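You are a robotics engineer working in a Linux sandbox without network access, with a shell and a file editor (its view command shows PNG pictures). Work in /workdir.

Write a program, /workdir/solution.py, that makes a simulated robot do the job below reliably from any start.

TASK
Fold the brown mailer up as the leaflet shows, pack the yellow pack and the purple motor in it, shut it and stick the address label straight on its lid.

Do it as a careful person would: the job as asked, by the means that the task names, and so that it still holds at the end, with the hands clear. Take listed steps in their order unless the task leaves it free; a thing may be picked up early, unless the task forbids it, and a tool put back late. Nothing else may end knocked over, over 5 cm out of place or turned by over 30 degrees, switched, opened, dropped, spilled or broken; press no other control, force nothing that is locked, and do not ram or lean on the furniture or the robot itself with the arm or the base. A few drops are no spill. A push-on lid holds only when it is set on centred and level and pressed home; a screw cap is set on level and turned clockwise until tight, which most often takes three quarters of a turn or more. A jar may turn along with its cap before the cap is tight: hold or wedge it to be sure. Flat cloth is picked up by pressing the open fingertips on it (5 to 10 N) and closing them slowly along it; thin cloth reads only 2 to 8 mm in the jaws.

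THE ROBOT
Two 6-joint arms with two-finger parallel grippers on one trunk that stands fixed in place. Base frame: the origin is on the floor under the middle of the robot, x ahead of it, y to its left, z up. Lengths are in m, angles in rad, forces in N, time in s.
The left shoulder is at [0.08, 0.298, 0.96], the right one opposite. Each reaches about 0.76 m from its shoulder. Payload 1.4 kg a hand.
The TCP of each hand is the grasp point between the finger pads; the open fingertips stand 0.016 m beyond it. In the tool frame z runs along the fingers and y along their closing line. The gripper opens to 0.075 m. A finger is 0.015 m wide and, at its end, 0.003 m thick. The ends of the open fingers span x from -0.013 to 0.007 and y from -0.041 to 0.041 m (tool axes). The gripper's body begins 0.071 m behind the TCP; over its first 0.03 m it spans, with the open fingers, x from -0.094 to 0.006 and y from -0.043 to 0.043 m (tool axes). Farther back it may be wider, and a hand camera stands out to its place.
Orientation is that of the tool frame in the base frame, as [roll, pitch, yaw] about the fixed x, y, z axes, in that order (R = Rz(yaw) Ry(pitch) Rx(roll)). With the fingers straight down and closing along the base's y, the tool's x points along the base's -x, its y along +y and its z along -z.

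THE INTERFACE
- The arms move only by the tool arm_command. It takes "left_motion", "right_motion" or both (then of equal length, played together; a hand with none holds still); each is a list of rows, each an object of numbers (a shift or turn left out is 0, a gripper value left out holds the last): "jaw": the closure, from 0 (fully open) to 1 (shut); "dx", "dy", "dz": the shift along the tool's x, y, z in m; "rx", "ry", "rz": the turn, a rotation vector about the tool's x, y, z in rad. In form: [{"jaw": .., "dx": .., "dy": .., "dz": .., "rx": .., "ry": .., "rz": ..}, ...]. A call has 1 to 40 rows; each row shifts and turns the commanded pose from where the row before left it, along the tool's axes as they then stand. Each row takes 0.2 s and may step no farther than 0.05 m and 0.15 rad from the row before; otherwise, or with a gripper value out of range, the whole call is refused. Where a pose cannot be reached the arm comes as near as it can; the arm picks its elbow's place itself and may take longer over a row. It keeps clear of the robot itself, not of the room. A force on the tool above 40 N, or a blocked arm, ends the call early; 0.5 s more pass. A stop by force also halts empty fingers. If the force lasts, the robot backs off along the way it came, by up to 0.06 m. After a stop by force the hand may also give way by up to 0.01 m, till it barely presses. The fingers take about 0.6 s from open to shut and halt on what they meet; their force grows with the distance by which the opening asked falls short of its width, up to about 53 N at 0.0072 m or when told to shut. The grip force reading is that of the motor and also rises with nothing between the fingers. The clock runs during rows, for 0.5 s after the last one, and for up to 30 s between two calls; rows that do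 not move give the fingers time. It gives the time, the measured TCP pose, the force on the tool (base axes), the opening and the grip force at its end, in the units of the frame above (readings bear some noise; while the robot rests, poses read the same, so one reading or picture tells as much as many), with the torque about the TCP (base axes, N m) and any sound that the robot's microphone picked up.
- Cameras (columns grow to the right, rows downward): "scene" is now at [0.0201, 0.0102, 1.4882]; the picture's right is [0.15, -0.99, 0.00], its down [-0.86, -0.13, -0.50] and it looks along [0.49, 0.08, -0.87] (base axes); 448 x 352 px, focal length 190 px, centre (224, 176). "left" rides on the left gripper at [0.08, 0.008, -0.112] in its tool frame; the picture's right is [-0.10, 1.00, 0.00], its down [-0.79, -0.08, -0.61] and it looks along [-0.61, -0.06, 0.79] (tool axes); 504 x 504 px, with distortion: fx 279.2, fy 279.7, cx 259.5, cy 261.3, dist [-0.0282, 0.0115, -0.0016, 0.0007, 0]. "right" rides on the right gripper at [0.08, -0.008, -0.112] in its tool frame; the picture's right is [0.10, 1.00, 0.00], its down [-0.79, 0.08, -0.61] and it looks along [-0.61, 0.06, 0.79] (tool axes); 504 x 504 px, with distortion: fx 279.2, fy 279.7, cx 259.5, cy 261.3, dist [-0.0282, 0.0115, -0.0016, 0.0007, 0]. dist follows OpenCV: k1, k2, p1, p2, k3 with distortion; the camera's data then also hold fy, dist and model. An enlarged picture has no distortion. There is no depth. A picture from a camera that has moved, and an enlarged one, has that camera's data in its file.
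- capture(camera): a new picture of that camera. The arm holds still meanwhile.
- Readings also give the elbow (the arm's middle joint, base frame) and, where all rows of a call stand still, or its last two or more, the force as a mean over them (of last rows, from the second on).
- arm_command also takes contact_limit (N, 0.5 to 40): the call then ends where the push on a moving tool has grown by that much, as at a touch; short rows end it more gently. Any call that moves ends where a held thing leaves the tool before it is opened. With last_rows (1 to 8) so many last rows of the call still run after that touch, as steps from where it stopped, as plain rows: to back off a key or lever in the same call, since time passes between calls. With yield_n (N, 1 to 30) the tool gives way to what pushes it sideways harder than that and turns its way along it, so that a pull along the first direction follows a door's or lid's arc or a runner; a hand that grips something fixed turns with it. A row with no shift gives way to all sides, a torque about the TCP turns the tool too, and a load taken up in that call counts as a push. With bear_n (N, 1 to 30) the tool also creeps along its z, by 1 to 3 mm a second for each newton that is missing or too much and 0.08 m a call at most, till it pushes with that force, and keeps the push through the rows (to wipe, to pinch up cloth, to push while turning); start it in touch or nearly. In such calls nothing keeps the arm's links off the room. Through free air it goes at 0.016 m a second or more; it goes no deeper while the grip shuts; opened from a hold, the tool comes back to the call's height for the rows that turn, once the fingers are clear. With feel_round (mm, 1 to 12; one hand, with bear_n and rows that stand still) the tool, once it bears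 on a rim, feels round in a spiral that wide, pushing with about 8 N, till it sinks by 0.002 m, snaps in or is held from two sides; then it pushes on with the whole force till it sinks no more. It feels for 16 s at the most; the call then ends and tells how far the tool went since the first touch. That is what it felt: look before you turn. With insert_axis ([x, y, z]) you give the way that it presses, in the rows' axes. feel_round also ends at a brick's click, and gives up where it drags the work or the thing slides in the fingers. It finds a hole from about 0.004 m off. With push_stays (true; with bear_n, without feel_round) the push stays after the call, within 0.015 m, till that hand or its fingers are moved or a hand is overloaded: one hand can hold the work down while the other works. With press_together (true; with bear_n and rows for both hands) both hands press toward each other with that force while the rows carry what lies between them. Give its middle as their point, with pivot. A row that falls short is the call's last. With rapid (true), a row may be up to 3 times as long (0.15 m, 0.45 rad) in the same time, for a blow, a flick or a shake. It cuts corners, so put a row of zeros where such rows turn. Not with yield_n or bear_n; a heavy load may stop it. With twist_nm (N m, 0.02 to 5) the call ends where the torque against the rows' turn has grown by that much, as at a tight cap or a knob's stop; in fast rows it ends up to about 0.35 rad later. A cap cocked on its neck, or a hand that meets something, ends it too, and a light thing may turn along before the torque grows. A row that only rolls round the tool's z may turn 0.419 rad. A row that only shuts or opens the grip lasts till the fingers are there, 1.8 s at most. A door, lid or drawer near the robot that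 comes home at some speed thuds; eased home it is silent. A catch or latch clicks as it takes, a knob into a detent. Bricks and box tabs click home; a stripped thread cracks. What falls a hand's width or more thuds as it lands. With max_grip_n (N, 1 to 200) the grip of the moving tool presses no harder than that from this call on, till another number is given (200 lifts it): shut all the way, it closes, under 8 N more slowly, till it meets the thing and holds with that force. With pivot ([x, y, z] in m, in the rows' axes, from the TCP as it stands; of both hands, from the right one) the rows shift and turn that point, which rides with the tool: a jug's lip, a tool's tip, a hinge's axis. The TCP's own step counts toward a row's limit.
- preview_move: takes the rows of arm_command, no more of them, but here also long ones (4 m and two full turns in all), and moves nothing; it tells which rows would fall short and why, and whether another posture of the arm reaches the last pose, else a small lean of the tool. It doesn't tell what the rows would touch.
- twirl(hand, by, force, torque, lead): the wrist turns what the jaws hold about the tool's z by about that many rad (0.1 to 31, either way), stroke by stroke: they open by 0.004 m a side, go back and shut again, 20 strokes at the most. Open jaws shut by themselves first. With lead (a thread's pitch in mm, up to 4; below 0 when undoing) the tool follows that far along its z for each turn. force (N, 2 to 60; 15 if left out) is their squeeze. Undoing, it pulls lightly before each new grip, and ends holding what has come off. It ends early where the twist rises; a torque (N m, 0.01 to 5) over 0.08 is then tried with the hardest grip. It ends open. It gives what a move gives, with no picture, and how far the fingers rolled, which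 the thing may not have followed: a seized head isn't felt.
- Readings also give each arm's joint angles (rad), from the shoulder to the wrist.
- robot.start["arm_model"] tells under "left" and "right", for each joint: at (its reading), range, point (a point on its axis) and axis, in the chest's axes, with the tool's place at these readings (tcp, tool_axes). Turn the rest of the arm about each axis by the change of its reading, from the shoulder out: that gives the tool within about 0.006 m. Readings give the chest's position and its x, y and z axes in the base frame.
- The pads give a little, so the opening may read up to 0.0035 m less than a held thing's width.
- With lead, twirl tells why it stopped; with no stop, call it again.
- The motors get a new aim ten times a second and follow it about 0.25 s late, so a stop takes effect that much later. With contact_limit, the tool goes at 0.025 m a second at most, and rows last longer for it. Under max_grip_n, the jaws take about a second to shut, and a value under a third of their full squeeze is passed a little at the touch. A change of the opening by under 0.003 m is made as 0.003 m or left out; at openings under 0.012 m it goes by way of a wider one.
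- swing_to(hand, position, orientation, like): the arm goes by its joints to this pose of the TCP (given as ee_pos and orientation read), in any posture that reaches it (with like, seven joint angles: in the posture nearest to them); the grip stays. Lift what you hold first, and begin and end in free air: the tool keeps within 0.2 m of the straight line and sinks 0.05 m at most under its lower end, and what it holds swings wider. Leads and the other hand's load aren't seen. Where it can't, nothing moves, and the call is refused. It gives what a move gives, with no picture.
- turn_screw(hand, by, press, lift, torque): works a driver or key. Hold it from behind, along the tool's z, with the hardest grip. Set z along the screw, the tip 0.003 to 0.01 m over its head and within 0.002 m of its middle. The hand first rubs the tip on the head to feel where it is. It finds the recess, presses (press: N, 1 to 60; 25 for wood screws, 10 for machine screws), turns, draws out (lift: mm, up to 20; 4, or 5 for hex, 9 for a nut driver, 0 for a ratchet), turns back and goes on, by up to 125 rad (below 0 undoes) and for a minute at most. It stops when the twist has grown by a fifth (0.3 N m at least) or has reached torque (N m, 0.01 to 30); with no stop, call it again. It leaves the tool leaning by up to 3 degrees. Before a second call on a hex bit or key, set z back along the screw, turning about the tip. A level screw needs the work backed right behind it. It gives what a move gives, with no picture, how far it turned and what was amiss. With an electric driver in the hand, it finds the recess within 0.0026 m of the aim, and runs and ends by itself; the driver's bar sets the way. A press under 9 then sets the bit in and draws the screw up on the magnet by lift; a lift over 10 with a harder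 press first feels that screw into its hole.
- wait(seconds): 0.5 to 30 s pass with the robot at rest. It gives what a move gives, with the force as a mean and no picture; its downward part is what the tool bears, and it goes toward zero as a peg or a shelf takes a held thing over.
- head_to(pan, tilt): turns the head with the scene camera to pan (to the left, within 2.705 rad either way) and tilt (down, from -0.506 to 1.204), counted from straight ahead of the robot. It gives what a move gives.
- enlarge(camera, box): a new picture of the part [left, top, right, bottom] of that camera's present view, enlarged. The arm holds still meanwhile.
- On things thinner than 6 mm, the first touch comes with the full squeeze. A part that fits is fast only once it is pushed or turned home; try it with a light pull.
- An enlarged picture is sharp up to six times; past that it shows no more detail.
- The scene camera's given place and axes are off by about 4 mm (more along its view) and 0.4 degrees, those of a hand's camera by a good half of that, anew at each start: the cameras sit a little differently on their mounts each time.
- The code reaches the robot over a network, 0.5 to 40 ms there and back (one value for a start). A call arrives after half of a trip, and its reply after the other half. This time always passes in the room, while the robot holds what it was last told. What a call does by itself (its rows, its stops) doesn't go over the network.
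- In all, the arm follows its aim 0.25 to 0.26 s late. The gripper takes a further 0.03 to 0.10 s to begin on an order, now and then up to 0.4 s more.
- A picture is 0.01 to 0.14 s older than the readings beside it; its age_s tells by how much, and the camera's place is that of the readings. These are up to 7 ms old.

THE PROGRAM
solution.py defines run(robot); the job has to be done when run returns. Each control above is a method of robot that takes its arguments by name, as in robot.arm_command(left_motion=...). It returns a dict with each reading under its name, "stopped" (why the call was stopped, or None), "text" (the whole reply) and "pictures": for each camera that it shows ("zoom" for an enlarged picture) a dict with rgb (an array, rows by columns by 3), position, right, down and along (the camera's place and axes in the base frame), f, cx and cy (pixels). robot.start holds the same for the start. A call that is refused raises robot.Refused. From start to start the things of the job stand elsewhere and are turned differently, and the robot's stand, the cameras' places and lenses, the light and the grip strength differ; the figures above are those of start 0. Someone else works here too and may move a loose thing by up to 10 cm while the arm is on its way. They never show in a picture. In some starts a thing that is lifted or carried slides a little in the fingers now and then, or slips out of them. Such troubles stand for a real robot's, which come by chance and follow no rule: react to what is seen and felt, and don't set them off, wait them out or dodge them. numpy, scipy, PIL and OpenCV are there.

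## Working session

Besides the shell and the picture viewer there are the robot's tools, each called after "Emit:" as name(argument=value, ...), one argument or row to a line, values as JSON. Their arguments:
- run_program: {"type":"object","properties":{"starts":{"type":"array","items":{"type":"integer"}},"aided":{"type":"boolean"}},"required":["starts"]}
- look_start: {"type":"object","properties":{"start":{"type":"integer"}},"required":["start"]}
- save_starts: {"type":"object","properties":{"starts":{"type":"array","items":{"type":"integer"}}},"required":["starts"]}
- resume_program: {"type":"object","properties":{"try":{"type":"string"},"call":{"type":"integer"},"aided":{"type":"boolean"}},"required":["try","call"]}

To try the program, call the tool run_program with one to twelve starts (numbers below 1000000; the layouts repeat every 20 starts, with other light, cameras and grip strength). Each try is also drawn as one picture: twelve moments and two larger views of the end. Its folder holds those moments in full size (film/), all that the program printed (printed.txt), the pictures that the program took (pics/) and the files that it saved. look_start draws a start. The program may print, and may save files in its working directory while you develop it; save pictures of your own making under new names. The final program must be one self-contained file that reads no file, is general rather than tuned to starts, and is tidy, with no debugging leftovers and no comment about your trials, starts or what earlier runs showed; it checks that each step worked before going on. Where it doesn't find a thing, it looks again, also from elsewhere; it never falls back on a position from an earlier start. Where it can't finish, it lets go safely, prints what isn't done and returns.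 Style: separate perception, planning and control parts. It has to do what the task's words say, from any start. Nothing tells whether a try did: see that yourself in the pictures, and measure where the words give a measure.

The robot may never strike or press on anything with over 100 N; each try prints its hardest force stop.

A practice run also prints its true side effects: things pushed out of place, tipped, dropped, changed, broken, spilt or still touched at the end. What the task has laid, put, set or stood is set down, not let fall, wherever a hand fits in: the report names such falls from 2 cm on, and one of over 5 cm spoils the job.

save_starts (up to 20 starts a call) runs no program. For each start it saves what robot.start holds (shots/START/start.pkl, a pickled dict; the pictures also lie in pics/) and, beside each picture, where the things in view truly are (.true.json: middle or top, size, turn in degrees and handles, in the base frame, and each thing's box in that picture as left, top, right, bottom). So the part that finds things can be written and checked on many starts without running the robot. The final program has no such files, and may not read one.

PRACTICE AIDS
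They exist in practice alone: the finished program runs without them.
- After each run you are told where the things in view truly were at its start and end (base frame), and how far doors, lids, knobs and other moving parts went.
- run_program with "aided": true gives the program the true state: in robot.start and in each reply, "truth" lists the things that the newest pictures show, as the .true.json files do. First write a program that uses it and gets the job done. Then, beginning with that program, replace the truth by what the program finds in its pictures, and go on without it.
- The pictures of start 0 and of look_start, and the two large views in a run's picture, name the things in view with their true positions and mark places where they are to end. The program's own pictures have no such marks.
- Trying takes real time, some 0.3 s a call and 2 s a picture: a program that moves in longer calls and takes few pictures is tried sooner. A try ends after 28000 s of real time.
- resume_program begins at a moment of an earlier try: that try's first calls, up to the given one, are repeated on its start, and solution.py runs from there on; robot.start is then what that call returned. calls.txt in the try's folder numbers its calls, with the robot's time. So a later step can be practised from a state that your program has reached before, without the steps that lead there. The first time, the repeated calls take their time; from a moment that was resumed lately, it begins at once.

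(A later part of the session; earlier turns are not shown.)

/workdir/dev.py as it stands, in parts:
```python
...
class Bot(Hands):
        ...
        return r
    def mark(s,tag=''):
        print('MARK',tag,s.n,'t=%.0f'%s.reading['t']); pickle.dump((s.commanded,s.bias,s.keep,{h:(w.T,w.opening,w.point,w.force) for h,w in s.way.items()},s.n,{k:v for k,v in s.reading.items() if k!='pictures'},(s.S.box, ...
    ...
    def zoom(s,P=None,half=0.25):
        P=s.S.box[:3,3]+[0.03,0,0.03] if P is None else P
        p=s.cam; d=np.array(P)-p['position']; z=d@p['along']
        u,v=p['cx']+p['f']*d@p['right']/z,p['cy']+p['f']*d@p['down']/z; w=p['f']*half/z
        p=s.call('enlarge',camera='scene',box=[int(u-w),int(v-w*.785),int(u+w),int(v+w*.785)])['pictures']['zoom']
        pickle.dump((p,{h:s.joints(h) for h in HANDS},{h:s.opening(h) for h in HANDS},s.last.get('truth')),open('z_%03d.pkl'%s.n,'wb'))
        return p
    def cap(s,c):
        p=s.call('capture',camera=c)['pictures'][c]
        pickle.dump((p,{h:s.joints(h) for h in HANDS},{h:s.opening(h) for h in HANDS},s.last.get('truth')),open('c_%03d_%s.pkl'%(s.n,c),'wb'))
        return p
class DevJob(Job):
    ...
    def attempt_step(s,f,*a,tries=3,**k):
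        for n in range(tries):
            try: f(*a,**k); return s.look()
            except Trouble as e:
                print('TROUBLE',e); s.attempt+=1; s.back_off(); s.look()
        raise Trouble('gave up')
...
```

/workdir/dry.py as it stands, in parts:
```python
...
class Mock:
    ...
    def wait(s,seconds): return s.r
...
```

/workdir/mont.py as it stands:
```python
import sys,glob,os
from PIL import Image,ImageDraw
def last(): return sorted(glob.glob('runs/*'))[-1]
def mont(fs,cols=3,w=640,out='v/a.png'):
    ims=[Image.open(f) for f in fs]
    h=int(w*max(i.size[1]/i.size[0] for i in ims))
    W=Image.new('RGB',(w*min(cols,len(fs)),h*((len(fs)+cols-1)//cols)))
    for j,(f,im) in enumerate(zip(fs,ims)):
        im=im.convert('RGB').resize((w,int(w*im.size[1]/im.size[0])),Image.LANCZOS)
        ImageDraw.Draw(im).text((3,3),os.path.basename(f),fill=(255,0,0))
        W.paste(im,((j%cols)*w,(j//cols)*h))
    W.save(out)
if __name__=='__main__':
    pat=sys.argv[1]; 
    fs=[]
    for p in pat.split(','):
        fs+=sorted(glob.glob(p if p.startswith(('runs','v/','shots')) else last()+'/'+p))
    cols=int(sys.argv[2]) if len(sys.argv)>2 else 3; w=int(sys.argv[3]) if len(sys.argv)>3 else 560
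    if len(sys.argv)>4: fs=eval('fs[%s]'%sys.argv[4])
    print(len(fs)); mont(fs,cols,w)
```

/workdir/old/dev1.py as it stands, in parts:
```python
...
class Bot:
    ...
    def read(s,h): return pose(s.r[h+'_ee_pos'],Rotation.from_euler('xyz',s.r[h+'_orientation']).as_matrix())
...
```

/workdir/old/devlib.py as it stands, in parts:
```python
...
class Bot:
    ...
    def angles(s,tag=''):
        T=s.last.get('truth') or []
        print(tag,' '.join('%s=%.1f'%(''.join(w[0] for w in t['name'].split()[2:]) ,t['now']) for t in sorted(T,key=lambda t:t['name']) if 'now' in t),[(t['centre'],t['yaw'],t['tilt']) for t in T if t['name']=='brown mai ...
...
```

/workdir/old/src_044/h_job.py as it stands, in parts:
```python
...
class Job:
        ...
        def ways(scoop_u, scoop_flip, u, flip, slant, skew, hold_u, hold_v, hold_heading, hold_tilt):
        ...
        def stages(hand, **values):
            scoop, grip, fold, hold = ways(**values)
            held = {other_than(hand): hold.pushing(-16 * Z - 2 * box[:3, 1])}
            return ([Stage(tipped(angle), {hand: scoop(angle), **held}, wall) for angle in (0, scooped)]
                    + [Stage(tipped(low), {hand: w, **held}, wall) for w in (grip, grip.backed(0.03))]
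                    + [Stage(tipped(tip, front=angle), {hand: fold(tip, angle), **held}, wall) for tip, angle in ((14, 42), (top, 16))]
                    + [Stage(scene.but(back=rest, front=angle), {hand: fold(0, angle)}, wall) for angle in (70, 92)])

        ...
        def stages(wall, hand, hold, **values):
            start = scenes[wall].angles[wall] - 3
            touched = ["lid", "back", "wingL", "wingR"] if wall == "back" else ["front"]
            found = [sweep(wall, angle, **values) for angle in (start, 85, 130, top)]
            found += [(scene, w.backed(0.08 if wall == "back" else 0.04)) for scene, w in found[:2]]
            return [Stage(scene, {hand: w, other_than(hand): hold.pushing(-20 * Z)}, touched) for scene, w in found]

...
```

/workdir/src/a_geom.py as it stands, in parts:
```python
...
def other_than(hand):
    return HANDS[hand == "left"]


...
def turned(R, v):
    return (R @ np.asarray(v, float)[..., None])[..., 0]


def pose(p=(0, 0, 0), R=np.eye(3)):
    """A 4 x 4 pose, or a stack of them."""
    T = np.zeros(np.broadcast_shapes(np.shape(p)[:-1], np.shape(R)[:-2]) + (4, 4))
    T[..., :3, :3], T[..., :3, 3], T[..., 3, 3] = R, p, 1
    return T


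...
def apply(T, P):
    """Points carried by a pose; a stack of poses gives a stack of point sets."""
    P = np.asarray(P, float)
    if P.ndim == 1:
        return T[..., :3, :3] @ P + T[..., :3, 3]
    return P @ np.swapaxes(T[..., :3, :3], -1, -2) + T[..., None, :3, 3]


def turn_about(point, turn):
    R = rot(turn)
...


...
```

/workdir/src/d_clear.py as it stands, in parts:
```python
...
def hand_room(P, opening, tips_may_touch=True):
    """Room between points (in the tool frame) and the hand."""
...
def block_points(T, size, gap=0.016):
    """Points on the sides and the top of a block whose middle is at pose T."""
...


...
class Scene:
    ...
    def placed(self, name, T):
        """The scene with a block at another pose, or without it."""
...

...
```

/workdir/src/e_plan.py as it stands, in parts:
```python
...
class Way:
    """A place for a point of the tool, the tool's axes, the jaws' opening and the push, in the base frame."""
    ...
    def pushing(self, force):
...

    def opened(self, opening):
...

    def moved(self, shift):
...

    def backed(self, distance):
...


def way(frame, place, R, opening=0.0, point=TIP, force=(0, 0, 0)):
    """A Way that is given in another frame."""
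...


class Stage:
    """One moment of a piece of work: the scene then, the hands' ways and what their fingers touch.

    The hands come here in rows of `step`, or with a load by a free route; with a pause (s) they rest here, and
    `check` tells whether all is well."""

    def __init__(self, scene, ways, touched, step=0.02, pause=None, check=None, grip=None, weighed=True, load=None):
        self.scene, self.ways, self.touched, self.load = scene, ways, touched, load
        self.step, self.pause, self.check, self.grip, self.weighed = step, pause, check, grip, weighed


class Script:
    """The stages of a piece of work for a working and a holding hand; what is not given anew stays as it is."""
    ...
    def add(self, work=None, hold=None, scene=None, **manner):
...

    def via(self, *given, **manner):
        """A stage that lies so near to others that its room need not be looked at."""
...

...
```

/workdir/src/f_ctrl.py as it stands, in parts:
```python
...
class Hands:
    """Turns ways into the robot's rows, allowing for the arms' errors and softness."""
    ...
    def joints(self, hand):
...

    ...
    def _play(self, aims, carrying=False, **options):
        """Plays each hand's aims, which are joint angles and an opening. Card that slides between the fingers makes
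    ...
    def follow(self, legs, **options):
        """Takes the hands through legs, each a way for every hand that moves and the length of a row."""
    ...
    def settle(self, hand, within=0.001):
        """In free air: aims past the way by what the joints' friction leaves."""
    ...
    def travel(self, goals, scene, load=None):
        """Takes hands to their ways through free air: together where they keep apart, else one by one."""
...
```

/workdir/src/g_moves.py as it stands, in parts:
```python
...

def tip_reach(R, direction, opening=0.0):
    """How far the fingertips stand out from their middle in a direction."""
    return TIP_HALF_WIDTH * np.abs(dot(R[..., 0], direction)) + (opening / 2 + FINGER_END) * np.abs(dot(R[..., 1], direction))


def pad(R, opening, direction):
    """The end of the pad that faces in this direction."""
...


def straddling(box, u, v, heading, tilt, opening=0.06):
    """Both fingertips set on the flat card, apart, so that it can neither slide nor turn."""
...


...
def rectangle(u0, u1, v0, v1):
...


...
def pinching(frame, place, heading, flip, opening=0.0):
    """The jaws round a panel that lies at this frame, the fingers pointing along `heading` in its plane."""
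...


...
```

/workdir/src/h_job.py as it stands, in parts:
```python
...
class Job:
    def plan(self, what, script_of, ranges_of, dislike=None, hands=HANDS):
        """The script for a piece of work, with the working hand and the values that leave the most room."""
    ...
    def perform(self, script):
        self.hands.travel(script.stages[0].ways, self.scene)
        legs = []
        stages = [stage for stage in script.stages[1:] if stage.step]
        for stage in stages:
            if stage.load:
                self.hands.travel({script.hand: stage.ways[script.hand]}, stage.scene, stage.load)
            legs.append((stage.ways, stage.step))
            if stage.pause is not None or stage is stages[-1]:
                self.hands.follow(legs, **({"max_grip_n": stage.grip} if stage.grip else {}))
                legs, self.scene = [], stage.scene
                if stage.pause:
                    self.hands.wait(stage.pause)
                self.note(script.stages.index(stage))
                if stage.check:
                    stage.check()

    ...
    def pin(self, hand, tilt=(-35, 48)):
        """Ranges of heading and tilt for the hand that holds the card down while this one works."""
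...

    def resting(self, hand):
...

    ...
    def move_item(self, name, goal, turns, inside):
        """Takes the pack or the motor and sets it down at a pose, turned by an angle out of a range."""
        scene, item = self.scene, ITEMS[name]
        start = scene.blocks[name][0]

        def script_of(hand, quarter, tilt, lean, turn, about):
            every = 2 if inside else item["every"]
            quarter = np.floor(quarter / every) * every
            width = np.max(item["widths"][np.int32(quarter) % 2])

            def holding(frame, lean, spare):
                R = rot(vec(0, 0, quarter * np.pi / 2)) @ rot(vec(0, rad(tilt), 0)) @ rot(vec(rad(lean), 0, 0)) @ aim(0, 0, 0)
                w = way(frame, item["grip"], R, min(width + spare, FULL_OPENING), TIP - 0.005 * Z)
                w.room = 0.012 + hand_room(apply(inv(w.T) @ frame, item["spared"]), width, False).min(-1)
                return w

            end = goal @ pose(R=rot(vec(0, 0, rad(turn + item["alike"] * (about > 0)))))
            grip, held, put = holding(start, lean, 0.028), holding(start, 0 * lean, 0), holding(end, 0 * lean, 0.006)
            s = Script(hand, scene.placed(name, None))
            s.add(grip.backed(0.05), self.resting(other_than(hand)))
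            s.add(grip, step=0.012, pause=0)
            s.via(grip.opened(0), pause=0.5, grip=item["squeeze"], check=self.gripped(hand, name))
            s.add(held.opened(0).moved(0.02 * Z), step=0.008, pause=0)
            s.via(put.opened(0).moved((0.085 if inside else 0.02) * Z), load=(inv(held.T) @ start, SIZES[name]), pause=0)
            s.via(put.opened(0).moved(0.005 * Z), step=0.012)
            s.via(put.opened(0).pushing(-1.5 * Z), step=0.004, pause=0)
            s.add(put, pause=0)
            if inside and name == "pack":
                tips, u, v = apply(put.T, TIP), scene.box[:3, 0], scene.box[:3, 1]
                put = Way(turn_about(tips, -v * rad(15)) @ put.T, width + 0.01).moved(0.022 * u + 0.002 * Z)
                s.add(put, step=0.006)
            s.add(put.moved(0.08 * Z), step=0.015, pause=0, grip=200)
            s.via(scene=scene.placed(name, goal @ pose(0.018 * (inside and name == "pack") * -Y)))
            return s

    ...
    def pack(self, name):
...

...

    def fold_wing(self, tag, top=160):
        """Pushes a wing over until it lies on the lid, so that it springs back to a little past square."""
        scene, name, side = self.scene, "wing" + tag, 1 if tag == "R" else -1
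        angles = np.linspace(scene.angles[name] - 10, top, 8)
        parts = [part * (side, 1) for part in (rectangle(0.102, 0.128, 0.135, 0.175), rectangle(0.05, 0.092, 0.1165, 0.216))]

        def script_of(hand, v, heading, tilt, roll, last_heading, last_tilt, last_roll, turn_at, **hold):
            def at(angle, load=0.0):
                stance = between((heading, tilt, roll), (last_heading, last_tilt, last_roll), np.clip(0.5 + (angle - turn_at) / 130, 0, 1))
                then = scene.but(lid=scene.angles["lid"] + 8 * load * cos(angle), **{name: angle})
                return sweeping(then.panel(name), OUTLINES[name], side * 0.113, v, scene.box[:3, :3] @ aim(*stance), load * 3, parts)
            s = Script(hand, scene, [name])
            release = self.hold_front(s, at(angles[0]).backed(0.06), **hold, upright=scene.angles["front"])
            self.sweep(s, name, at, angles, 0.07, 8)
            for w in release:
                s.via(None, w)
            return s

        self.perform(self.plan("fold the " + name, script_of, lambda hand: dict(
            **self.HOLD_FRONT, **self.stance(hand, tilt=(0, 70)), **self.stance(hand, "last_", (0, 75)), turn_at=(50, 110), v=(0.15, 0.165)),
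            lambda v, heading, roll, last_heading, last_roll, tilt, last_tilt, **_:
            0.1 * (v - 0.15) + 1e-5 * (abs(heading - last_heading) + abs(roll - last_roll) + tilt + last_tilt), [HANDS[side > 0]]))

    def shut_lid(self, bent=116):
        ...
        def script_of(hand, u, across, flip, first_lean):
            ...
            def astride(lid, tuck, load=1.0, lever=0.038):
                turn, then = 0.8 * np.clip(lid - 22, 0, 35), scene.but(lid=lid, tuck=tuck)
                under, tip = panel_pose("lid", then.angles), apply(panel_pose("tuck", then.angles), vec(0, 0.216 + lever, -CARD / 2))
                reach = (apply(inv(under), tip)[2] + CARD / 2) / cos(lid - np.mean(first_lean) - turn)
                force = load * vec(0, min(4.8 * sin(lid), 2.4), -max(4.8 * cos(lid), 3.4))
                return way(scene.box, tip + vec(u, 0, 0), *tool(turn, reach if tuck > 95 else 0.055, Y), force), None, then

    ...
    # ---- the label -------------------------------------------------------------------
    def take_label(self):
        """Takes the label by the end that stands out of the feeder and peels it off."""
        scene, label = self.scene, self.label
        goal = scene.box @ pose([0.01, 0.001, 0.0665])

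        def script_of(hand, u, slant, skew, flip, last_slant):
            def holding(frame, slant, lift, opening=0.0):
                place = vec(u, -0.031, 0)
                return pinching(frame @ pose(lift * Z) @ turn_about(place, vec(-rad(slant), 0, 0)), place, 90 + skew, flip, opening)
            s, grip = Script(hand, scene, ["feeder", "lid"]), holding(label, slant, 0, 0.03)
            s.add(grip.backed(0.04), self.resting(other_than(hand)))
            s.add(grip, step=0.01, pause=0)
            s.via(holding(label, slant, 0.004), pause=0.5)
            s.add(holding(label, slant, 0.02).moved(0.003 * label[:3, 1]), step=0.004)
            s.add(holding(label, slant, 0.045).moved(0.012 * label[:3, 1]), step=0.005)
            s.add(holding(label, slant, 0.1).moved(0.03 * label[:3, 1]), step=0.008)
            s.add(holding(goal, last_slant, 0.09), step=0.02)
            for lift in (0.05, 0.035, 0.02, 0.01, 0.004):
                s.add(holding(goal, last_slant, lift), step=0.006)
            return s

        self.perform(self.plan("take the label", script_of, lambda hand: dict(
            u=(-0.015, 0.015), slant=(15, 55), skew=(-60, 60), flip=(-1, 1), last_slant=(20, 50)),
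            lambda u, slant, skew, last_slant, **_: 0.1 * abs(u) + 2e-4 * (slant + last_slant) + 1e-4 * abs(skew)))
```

View /workdir/v/a.png

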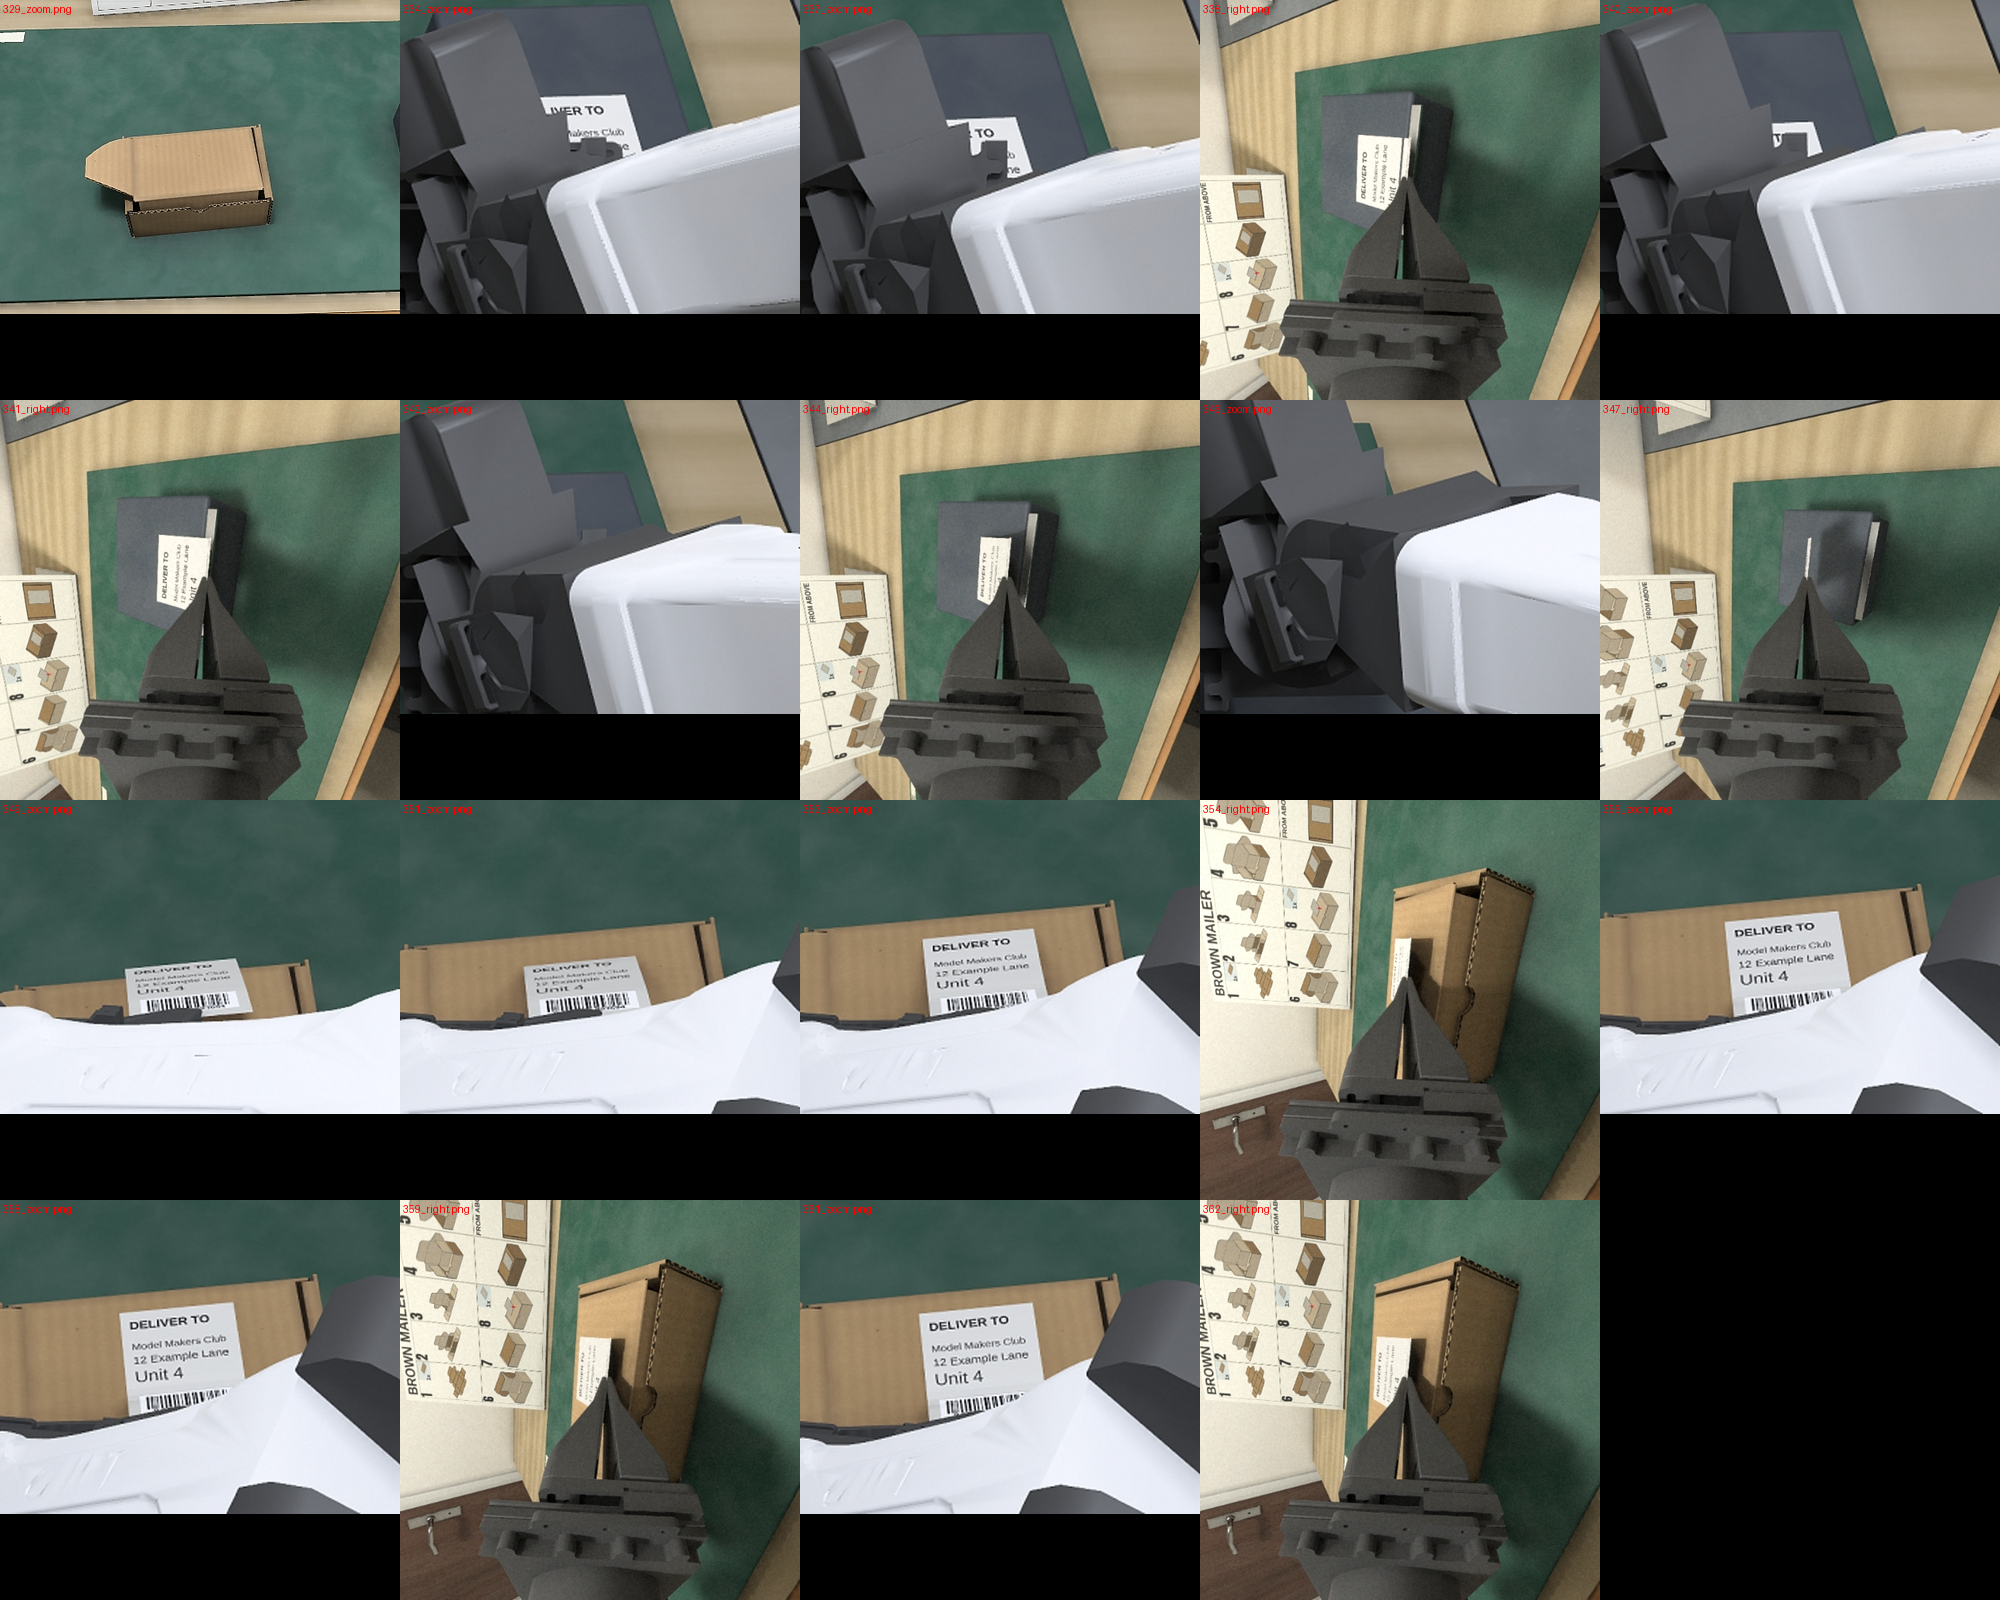

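```bash
cd /workdir
python3 - <<'E'
p='src/h_job.py'; s=open(p).read()
s=s.replace("def fold_wing(self, tag, top=160)","def fold_wing(self, tag, top=166)")
s=s.replace("OUTLINES[name], side * 0.113, v,","OUTLINES[name], side * 0.112, v,").replace("turn_at=(50, 110), v=(0.15, 0.165)","turn_at=(50, 110), v=(0.162, 0.172)").replace("0.1 * (v - 0.15) +","0.1 * (v - 0.16) +")
s=s.replace("rectangle(0.102, 0.128, 0.135, 0.175)","rectangle(0.102, 0.128, 0.145, 0.185)")
s=s.replace("vec(0, min(4.8 * sin(lid), 2.4), -max(4.8 * cos(lid), 3.4))","vec(0, min(4.2 * sin(lid), 2.2), -max(4.2 * cos(lid), 3.2))")
a=s.index("    def take_label")
s=s[:a]+'''    def stick_label(self):
        """Takes the label by the end that stands out of the feeder, peels it off and lays it on the lid, far end first."""
        scene, label, hinge = self.scene, self.label, np.array([0, -0.012, 0])
        goal = scene.box @ LABEL_SEAT

        def script_of(hand, u, slant, skew, flip, last_slant, hold_heading, hold_tilt):
            def holding(frame, slant, lift=0.0, ahead=0.0):
                frame = frame @ pose([0, ahead, lift]) @ turn_about(hinge, vec(-rad(slant), 0, 0))
                return pinching(frame, place, 90 + skew, flip)
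            place = vec(u, -0.031, 0)
            grip = pinching(label @ turn_about(place, vec(-rad(slant), 0, 0)), place, 90 + skew, flip, 0.03)
            hold = straddling(goal @ pose(-CARD / 2 * Z), 0, 0.02, hold_heading, hold_tilt, 0.02)
            s = Script(hand, scene, ["feeder", "lid"], ["lid"])
            s.add(grip.backed(0.04), self.resting(other_than(hand)))
            s.add(grip, step=0.01, settle=True)
            s.via(grip.opened(0.016))
            s.via(holding(label, slant), step=0.005, pause=0.5)
            s.add(holding(label, slant, 0.03, 0.004), step=0.005)
            s.add(holding(label, slant, 0.085, 0.02), step=0.008, pause=0)
            s.add(holding(goal, last_slant, 0.08), step=0.02)
            s.via(holding(goal, last_slant, 0.055 * sin(np.mean(last_slant)) + 0.008, 0.006), step=0.01, settle=True)
            laid = holding(goal, last_slant)
            s.add(laid, step=0.005, pause=0)
            s.add(None, hold.moved(0.04 * Z), free=True)
            s.add(None, hold.moved(0.002 * Z), step=0.01, pause=0)
            s.via(None, hold.pushing(-8 * Z), pause=0)
            below = Way(laid.T, 0.014, pad(laid.T[..., :3, :3], 0.014, Z))
            below = below.moved(apply(laid.T, TIP) - laid.T[..., :3, 3] - turned(laid.T[..., :3, :3], below.point))
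            s.via(below, pause=0)
            s.add(below.moved(-0.03 * goal[:3, 1]), step=0.004, pause=0)
            s.add(below.moved(-0.03 * goal[:3, 1]).backed(0.03), hold)
            s.via(None, hold.moved(0.05 * Z))
            return s

        self.perform(self.plan("stick the label on", script_of, lambda hand: dict(
            u=(-0.015, 0.015), slant=(15, 55), skew=(-60, 60), flip=(-1, 1), last_slant=(20, 50), **self.pin(hand, (0, 48))),
            lambda u, slant, skew, last_slant, **_: 0.1 * abs(u) + 2e-4 * (slant + last_slant) + 1e-4 * abs(skew), ["right"]))

    def smooth_label(self):
        """Presses the label on, row by row from its far end, and with it the lid home."""
        scene, label = self.scene, self.label

        def script_of(hand, tilt, flip):
            s = Script(hand, scene, ["lid"])
            for v in np.linspace(0.03, -0.032, 5):
                R = aim(90, tilt, 90 * np.sign(flip))
                on = way(label, vec(0, v, tip_reach(R, Z)), R, 0.036)
                s.add(on.moved((0.025 if s.stages else 0.04) * Z), self.resting(other_than(hand)))
                s.via(on.moved(0.002 * Z), step=0.01, pause=0)
                s.via(on.pushing(-12 * Z), pause=0.5)
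                s.via(on)
                s.via(on.moved(0.025 * Z))
            return s

        self.perform(self.plan("press the label on", script_of, lambda hand: dict(tilt=(-10, 35), flip=(-1, 1)),
                               lambda tilt, **_: 1e-4 * abs(tilt)))
'''
s=s.replace('''            if stage.load:
                self.hands.travel({script.hand: stage.ways[script.hand]}, stage.scene, stage.load)
            legs.append((stage.ways, stage.step))
            if stage.pause is not None or stage is stages[-1]:
                self.hands.follow(legs, **({"max_grip_n": stage.grip} if stage.grip else {}))
                legs, self.scene = [], stage.scene
''','''            if stage.free:
                self.hands.travel({hand: w for hand, w in stage.ways.items() if w is not self.hands.way[hand]}, stage.scene, stage.load)
                continue
            legs.append((stage.ways, stage.step))
            if stage.pause is not None or stage.settle or stage is stages[-1]:
                self.hands.follow(legs, **({"max_grip_n": stage.grip} if stage.grip else {}))
                legs, self.scene = [], stage.scene
                if stage.settle:
                    self.hands.settle(script.hand)
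''')
s=s.replace('''            s.add(grip, step=0.012, pause=0)
            s.via(grip.opened(0), pause=0.5, grip=item''','''            s.add(grip, step=0.012, settle=True)
            s.via(grip.opened(0), pause=0.5, grip=item''')
s=s.replace('''load=(inv(held.T) @ start, SIZES[name]), pause=0)
            s.via(put.opened(0).moved(0.005 * Z), step=0.012)''','''free=True, load=(inv(held.T) @ start, SIZES[name]))
            s.via(put.opened(0).moved(0.007 * Z), step=0.012, settle=True)''')
s=s.replace('''                w.room = 0.012 + hand_room(apply(inv(w.T) @ frame, item["spared"]), width, False).min(-1)
''','''                spared = np.vstack([block_points(*block, 0.008) for block in rest.blocks.values()])
                w.room = np.minimum(0.012 + hand_room(apply(inv(w.T) @ frame, item["spared"]), width, False).min(-1),
                                    0.004 + hand_room(apply(inv(w.T), spared), w.opening, False).min(-1))
''').replace('''        start = scene.blocks[name][0]
''','''        start, rest = scene.blocks[name][0], scene.placed(name, None)
''').replace("s = Script(hand, scene.placed(name, None))","s = Script(hand, rest)")
open(p,'w').write(s)
p='src/e_plan.py'; s=open(p).read()
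s=s.replace('''    The hands come here in rows of `step`, or with a load by a free route; with a pause (s) they rest here, and
    `check` tells whether all is well."""

    def __init__(self, scene, ways, touched, step=0.02, pause=None, check=None, grip=None, weighed=True, load=None):
        self.scene, self.ways, self.touched, self.load = scene, ways, touched, load
        self.step, self.pause, self.check, self.grip, self.weighed = step, pause, check, grip, weighed
''','''    The hands come here in rows of `step`, or by a `free` route, maybe with a load. With a pause (s) they rest here,
    with `settle` the working hand makes good what it lags, and `check` tells whether all is well."""

    def __init__(self, scene, ways, touched, step=0.02, free=False, load=None, pause=None, settle=False, check=None, grip=None,
                 weighed=True):
        self.scene, self.ways, self.touched, self.step, self.free, self.load = scene, ways, touched, step, free, load
        self.pause, self.settle, self.check, self.grip, self.weighed = pause, settle, check, grip, weighed
''')
open(p,'w').write(s)
p='src/g_moves.py'; s=open(p).read()
s=s.replace("\n\ndef tip_reach","LABEL_SEAT = pose([0.008, 0.001, 0.0665])\n\n\ndef tip_reach",1)
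open(p,'w').write(s)
p='dev.py'; s=open(p).read()
s=s.replace("    def mark(s,tag=''):","""    def _play(s,aims,*a,**k):
        q0={h:s.joints(h) for h in aims}
        try: Hands._play(s,aims,*a,**k)
        finally:
            with open('track.pkl','ab') as f: pickle.dump({h:(q0[h],np.array([q for q,o in aims[h]]),s.joints(h),s.way[h].force) for h in aims},f)
    def mark(s,tag=''):""")
open(p,'w').write(s)
E
sed -n 14,24p src/g_moves.py
cat > solution.py <<'E'
exec(open('/workdir/dev.py').read())
def run(robot):
    j=DevJob(robot,3)
    note=j.note; j.note=lambda *a: None
    for t in 'LL':
        if j.scene.angles['wing'+t]<85: j.attempt_step(j.fold_wing,t,tries=1); j.b.mark(); j.attempt+=1
    j.watch='back front lid tuck wing*'; j.note=note; j.b.fm='%s=%.1f'
    if j.scene.angles['lid']<60: j.attempt_step(j.shut_lid,tries=1); j.b.mark()
    j.scene=j.scene.but(lid=90,tuck=90)
    F=j.scene.blocks['feeder'][0][:3,3]; j.label=pose([F[0]-0.031,F[1],0.824],rot(-Z*np.pi/2))
    lab=lambda:[t for t in j.b.last.get('truth',[]) if 'address' in t['name']]
    def snap(tag):
        if tag>9: j.b.cap('right')
        note(tag,'lid'); print([(t['centre'],t['yaw'],t['tilt'],t['foot_top_z']) for t in lab()])
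    j.note=snap; j.b.zoom(F+0.15*Y,0.3)
    j.attempt_step(j.stick_label,tries=1); j.b.mark()
    j.label=pose(lab()[0]['centre'][:2]+[0.817],rot(Z*rad(lab()[0]['yaw']))) if lab() else j.scene.box@LABEL_SEAT
    j.note=lambda tag: snap(0) if tag%5==2 else None
    j.attempt_step(j.smooth_label,tries=1); j.b.mark(); j.b.wait(20); j.b.zoom(None,0.12); snap(0)
E
python3 dry.py 3 runs/070_start3/mark_3_68*.pkl
```

```text
ITEMS = {"pack": dict(grip=(0, 0, 0.004), widths=np.array([0.04, 0.056]), every=1, squeeze=9, spared=[(0, 0, -0.1)],
                        alike=180, seat=(0.02, 0.004, 90), turns=(0, 0)),
         "motor": dict(grip=(0.019, 0, -0.007), widths=np.array([0.026, 0.026]), every=2, squeeze=30, alike=0,
                        spared=[(0.006, y, z) for y in (-0.014, 0.014) for z in (-0.01, 0.002)] + [(-0.026, 0, 0.018)],
                        seat=(-0.021, 0.004, 0), turns=(-22, 22))}
LABEL_SEAT = pose([0.008, 0.001, 0.0665])


def tip_reach(R, direction, opening=0.0):
    """How far the fingertips stand out from their middle in a direction."""
    return TIP_HALF_WIDTH * np.abs(dot(R[..., 0], direction)) + (opening / 2 + FINGER_END) * np.abs(dot(R[..., 1], direction))
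/workdir/runs/070_start3/mark_3_687.90.pkl 687.9
plan fold the wingL left hold_u=0.028 hold_skew=11.3 hold_flip=-0.794 heading=-2.31 tilt=29.4 roll=-61.3 last_heading=45.1 last_tilt=65.7 last_roll=-16.3 turn_at=110 v=0.163 room 11 cost 21 9.7s
MARK  274 t=707
plan shut the lid left u=-5.68e-08 across=30.9 flip=0.716 first_lean=-0.0868 room 17 cost 7 13.7s
MARK  281 t=723
plan stick the label on right u=-0.000163 slant=55 skew=-21.6 flip=-0.561 last_slant=28.3 hold_heading=2.72 hold_tilt=39.8 room 14 cost 20 6.5s
[]
[]
[]
[]
[]
[]
[]
GUARD? -3 mm at t=744.6
[]
[]
[]
MARK  302 t=753
plan press the label on right tilt=5.64 flip=-1 room 18 cost 1 7.8s
[]
[]
[]
[]
[]
MARK  321 t=777
[]
dry ok t=777
```

```bash
cd /workdir && sed -i 's/s.via(None, hold.pushing(-8 \* Z), pause=0)/s.add(None, hold.pushing(-8 * Z), pause=0)/' src/h_job.py
```

```text
(no output)
```

Emit:
resume_program(
  try="070_start3",
  call=264,
  aided=true,
)

```text
start 3: the program ran to its end; ended at 867 s after 63 calls; force stops 0; side effects: none; picture: runs/071_start3/film.png
truly, at the start (base frame, m): brown mailer middle [0.415, -0.01, 0.75], turned -90.0 degrees; yellow pack middle [0.58, 0.354, 0.762], turned -41.0 degrees; brown mailer inside top [0.419, -0.01, 0.752], turned -90.0 degrees; purple motor middle [0.569, 0.187, 0.767], turned 68.0 degrees; address label middle [0.418, -0.325, 0.824], turned -90.0 degrees; brown mailer left inner wall middle [0.415, 0.177, 0.75], turned to -0.0 degrees (shut 90.0, open 0.0); brown mailer left wall top middle [0.415, 0.142, 0.75], turned to -0.0 degrees (shut 90.0, open 0.0); brown mailer right front ear middle [0.332, -0.113, 0.75], turned to -0.0 degrees (shut 90.0, open 0.0); brown mailer left front ear middle [0.332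, 0.093, 0.75], turned to -0.0 degrees (shut 90.0, open 0.0); brown mailer left outer wall middle [0.415, 0.106, 0.75], turned to -0.0 degrees (shut 90.0, open 0.0); brown mailer right wall top middle [0.415, -0.162, 0.75], turned to -0.0 degrees (shut 90.0, open 0.0); brown mailer right outer wall middle [0.415, -0.126, 0.75], turned to 0.0 degrees (shut 90.0, open 0.0); brown mailer right inner wall middle [0.415, -0.197, 0.75], turned to -0.0 degrees (shut 90.0, open 0.0); brown mailer front wall middle [0.331, -0.01, 0.75], turned to 0.0 degrees (shut 90.0, open 0.0); brown mailer left back ear middle [0.498, 0.093, 0.75], turned to 0.0 degrees (shut 90.0, open 0.0); brown mailer right back ear middle [0.498, -0.113, 0.75], turned to 0.0 degrees (shut 90.0, open 0.0)
truly, at the end (base frame, m): brown mailer middle [0.414, 0.002, 0.75], turned -86.0 degrees; yellow pack middle [0.427, -0.031, 0.765], turned 8.0 degrees; brown mailer inside top [0.418, 0.002, 0.752], turned -86.0 degrees; address label middle [0.42, -0.005, 0.815], turned -85.0 degrees; label feeder middle [0.461, -0.325, 0.786], turned -90.0 degrees; brown mailer left wall top middle [0.408, 0.082, 0.816], turned to 90.2 degrees (shut 90.0, open 0.0); brown mailer right wall top middle [0.42, -0.078, 0.815], turned to 90.3 degrees (shut 90.0, open 0.0); brown mailer left front ear middle [0.379, 0.079, 0.782], turned to 89.4 degrees (shut 90.0, open 0.0); brown mailer right front ear middle [0.391, -0.08, 0.782], turned to 89.4 degrees (shut 90.0, open 0.0); brown mailer left outer wall middle [0.408, 0.085, 0.783], turned to 89.6 degrees (shut 90.0, open 0.0); brown mailer left inner wall middle [0.409, 0.078, 0.784], turned to 89.2 degrees (shut 90.0, open 0.0); brown mailer right outer wall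 middle [0.421, -0.082, 0.783], turned to 89.6 degrees (shut 90.0, open 0.0); brown mailer left lid wing middle [0.411, 0.071, 0.79], turned to 97.1 degrees (shut 90.0, open 0.0); brown mailer right inner wall middle [0.42, -0.074, 0.784], turned to 89.1 degrees (shut 90.0, open 0.0); brown mailer right lid wing middle [0.421, -0.067, 0.79], turned to 96.5 degrees (shut 90.0, open 0.0); brown mailer front wall middle [0.363, -0.002, 0.783], turned to 89.2 degrees (shut 90.0, open 0.0)
truly, parts that move: brown mailer left inner wall turns from 90 (shut) to 0 (open) degrees: -0 at the start, -0 to 89.2 on the way, 89.2 at the end; brown mailer left wall top turns from 90 (shut) to 0 (open) degrees: -0 at the start, -0 to 90.3 on the way, 90.2 at the end; brown mailer right front ear turns from 90 (shut) to 0 (open) degrees: -0 at the start, -0 to 89.4 on the way, 89.4 at the end; brown mailer left front ear turns from 90 (shut) to 0 (open) degrees: -0 at the start, -0 to 89.4 on the way, 89.4 at the end; brown mailer left outer wall turns from 90 (shut) to 0 (open) degrees: -0 at the start, -0 to 89.6 on the way, 89.6 at the end; brown mailer right wall top turns from 90 (shut) to 0 (open) degrees: -0 at the start, -0 to 90.4 on the way, 90.3 at the end; brown mailer right outer wall turns from 90 (shut) to 0 (open) degrees: 0 at the start, 0 to 89.6 on the way, 89.6 at the end; brown mailer right inner wall turns from 90 (shut) to 0 (open) degrees: -0 at the start, -0 to 89.1 on the way, 89.1 at the end
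| 414 2 -86.0 t0 l err[0, -2, -1] F[0, 1, 0] r err[-1, -2, -4] F[0, 1, -2]
[([0.431, -0.322, 0.891], -89.0, 59, [0.856, 0.925])]
7 o21/0 lid=76.2 | 414 2 -86.0 t0 l err[0, -2, -1] F[0, 1, 1] r err[0, 0, 0] F[2, 0, 0]
[([0.421, -0.004, 0.842], -85.0, 35, [0.82, 0.864])]
8 o21/0 lid=76.9 | 414 2 -86.0 t0 l err[0, -2, -1] F[0, 1, 0] r err[0, 4, 13] F[2, -1, 3]
[([0.424, -0.005, 0.831], -85.0, 13, [0.818, 0.843])]
10 o21/0 lid=77.1 | 414 2 -86.0 t0 l err[-2, 0, 5] F[0, 2, 5] r err[0, 4, 13] F[0, -2, 2]
[([0.424, -0.004, 0.83], -85.0, 13, [0.818, 0.843])]
11 o21/0 lid=77.1 | 414 2 -86.0 t0 l err[-2, -1, 7] F[-1, 2, 12] r err[0, 4, 13] F[2, -2, 2]
[([0.424, -0.004, 0.831], -85.0, 13, [0.819, 0.843])]
12 o21/14 lid=77.0 | 414 2 -86.0 t0 l err[-2, 0, 8] F[-1, 1, 11] r err[0, 5, 13] F[0, 0, 3]
[([0.424, -0.004, 0.831], -85.0, 13, [0.818, 0.844])]
13 o21/14 lid=76.5 | 414 2 -86.0 t0 l err[-2, -1, 8] F[0, 1, 12] r err[0, 10, 14] F[-2, 2, 2]
[([0.422, -0.005, 0.827], -85.0, 12, [0.818, 0.836])]
15 o21/14 lid=76.3 | 414 2 -86.0 t0 l err[-3, -2, -10] F[1, 2, -1] r err[3, 1, 1] F[1, 0, -1]
[([0.422, -0.005, 0.827], -85.0, 13, [0.818, 0.836])]
look t=808 back=91.1 beL=89.4 beR=89.4 front=90.0 feL=89.4 feR=89.4 innerL=89.1 innerR=89.1 lid=76.3 outerL=89.6 outerR=89.6 topL=90.2 topR=90.3 tuck=101.0 wingL=100.0 wingR=96.5 | 414 2 -86.0 t0
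MARK  306 t=808
plan press the label on left tilt=7.34 flip=-0.474 room 18 cost 1 7.5s
0 o36/21 lid=91.5 | 414 2 -86.0 t0 l err[-2, -4, -1] F[0, 0, 14] r err[1, 4, 4] F[0, 0, 1]
[([0.42, -0.005, 0.815], -85.0, 3, [0.813, 0.817])]
0 o36/21 lid=91.5 | 414 2 -86.0 t0 l err[-3, -2, -2] F[0, 1, 13] r err[1, 4, 4] F[0, 0, -1]
[([0.42, -0.005, 0.815], -85.0, 3, [0.813, 0.817])]
0 o36/21 lid=91.5 | 414 2 -86.0 t0 l err[-2, -2, -2] F[-1, 1, 14] r err[1, 4, 4] F[0, 0, 0]
[([0.42, -0.005, 0.815], -85.0, 3, [0.813, 0.817])]
0 o36/21 lid=91.5 | 414 2 -86.0 t0 l err[-2, 0, -2] F[0, -1, 13] r err[1, 4, 4] F[0, 0, -1]
[([0.42, -0.005, 0.815], -85.0, 3, [0.813, 0.817])]
0 o36/21 lid=91.5 | 414 2 -86.0 t0 l err[-2, -2, -3] F[1, 0, 14] r err[1, 4, 4] F[0, 0, -1]
[([0.42, -0.005, 0.815], -85.0, 3, [0.813, 0.817])]
look t=846 back=91.2 beL=89.4 beR=89.4 front=89.2 feL=89.4 feR=89.4 innerL=89.2 innerR=89.1 lid=91.7 outerL=89.6 outerR=89.6 topL=90.2 topR=90.3 tuck=88.1 wingL=97.1 wingR=96.5 | 414 2 -86.0 t0
MARK  325 t=846
0 o21/21 lid=91.7 | 414 2 -86.0 t0 l err[-1, 0, -3] F[0, 1, -1] r err[1, 4, 4] F[0, 0, 0]
[([0.42, -0.005, 0.815], -85.0, 3, [0.813, 0.817])]
```

```bash
cd /workdir; cat runs/071_start3/printed.txt | cut -c1-190 | head -40;  python3 mont.py 'runs/071_start3/pics/*.png' 5 400 -10:
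```

```text
/workdir/runs/070_start3/mark_3_687.90.pkl 688.0
plan fold the wingL left hold_u=0.028 hold_skew=11.3 hold_flip=-0.794 heading=-2.31 tilt=29.4 roll=-61.3 last_heading=45.1 last_tilt=65.7 last_roll=-16.3 turn_at=110 v=0.163 room 11 cost 21 
look t=729 back=89 beL=89 beR=89 front=91 feL=89 feR=89 innerL=89 innerR=89 lid=-2 outerL=90 outerR=90 topL=90 topR=90 tuck=51 wingL=100 wingR=97 | 412 2 -86.0 t0
MARK  274 t=729
plan shut the lid left u=-2.04e-06 across=29.5 flip=0.155 first_lean=1.41 room 17 cost 7 13.4s
11 o55/20 back=91.1 front=90.2 lid=76.4 tuck=101.1 wingL=101.0 wingR=96.6 | 414 2 -86.0 t0 l err[1, 4, 12] F[-1, -2, 17] r err[-1, 0, 2] F[0, 0, 0]
12 o54/20 back=90.9 front=90.2 lid=76.4 tuck=101.0 wingL=101.3 wingR=96.6 | 414 2 -86.0 t0 l err[0, 6, 11] F[-2, -3, 4] r err[-1, 0, 2] F[0, 1, 0]
13 o75/20 back=90.9 front=90.1 lid=76.2 tuck=101.1 wingL=100.0 wingR=96.6 | 414 2 -86.0 t0 l err[-2, -3, -10] F[2, 0, 0] r err[-1, 0, 2] F[0, 0, -1]
look t=765 back=90.9 beL=89.4 beR=89.4 front=90.1 feL=89.4 feR=89.4 innerL=89.1 innerR=89.0 lid=76.2 outerL=89.6 outerR=89.6 topL=90.2 topR=90.3 tuck=101.1 wingL=100.0 wingR=96.6 | 414 2 -86
MARK  281 t=765
plan stick the label on right u=-0.000251 slant=55 skew=-21.8 flip=-0.481 last_slant=29.3 hold_heading=-32.2 hold_tilt=46.8 room 14 cost 20 7.7s
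1 o21/30 lid=76.4 | 414 2 -86.0 t0 l err[0, -2, -1] F[0, 1, 0] r err[0, 0, -1] F[0, 0, 0]
[([0.418, -0.325, 0.824], -90.0, 0, [0.823, 0.825])]
3 o21/0 lid=76.2 | 414 2 -86.0 t0 l err[0, -2, -1] F[-1, -1, 1] r err[0, 1, 3] F[0, -1, 3]
[([0.427, -0.322, 0.835], -89.0, 0, [0.824, 0.846])]
5 o21/0 lid=76.2 | 414 2 -86.0 t0 l err[0, -2, -1] F[0, 1, 0] r err[-1, -2, -4] F[0, 1, -2]
[([0.431, -0.322, 0.891], -89.0, 59, [0.856, 0.925])]
7 o21/0 lid=76.2 | 414 2 -86.0 t0 l err[0, -2, -1] F[0, 1, 1] r err[0, 0, 0] F[2, 0, 0]
[([0.421, -0.004, 0.842], -85.0, 35, [0.82, 0.864])]
8 o21/0 lid=76.9 | 414 2 -86.0 t0 l err[0, -2, -1] F[0, 1, 0] r err[0, 4, 13] F[2, -1, 3]
[([0.424, -0.005, 0.831], -85.0, 13, [0.818, 0.843])]
10 o21/0 lid=77.1 | 414 2 -86.0 t0 l err[-2, 0, 5] F[0, 2, 5] r err[0, 4, 13] F[0, -2, 2]
[([0.424, -0.004, 0.83], -85.0, 13, [0.818, 0.843])]
11 o21/0 lid=77.1 | 414 2 -86.0 t0 l err[-2, -1, 7] F[-1, 2, 12] r err[0, 4, 13] F[2, -2, 2]
[([0.424, -0.004, 0.831], -85.0, 13, [0.819, 0.843])]
12 o21/14 lid=77.0 | 414 2 -86.0 t0 l err[-2, 0, 8] F[-1, 1, 11] r err[0, 5, 13] F[0, 0, 3]
[([0.424, -0.004, 0.831], -85.0, 13, [0.818, 0.844])]
13 o21/14 lid=76.5 | 414 2 -86.0 t0 l err[-2, -1, 8] F[0, 1, 12] r err[0, 10, 14] F[-2, 2, 2]
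[([0.422, -0.005, 0.827], -85.0, 12, [0.818, 0.836])]
15 o21/14 lid=76.3 | 414 2 -86.0 t0 l err[-3, -2, -10] F[1, 2, -1] r err[3, 1, 1] F[1, 0, -1]
[([0.422, -0.005, 0.827], -85.0, 13, [0.818, 0.836])]
look t=808 back=91.1 beL=89.4 beR=89.4 front=90.0 feL=89.4 feR=89.4 innerL=89.1 innerR=89.1 lid=76.3 outerL=89.6 outerR=89.6 topL=90.2 topR=90.3 tuck=101.0 wingL=100.0 wingR=96.5 | 414 2 -86
MARK  306 t=808
plan press the label on left tilt=7.34 flip=-0.474 room 18 cost 1 7.5s
0 o36/21 lid=91.5 | 414 2 -86.0 t0 l err[-2, -4, -1] F[0, 0, 14] r err[1, 4, 4] F[0, 0, 1]
[([0.42, -0.005, 0.815], -85.0, 3, [0.813, 0.817])]
0 o36/21 lid=91.5 | 414 2 -86.0 t0 l err[-3, -2, -2] F[0, 1, 13] r err[1, 4, 4] F[0, 0, -1]
[([0.42, -0.005, 0.815], -85.0, 3, [0.813, 0.817])]
0 o36/21 lid=91.5 | 414 2 -86.0 t0 l err[-2, -2, -2] F[-1, 1, 14] r err[1, 4, 4] F[0, 0, 0]
[([0.42, -0.005, 0.815], -85.0, 3, [0.813, 0.817])]
10
```

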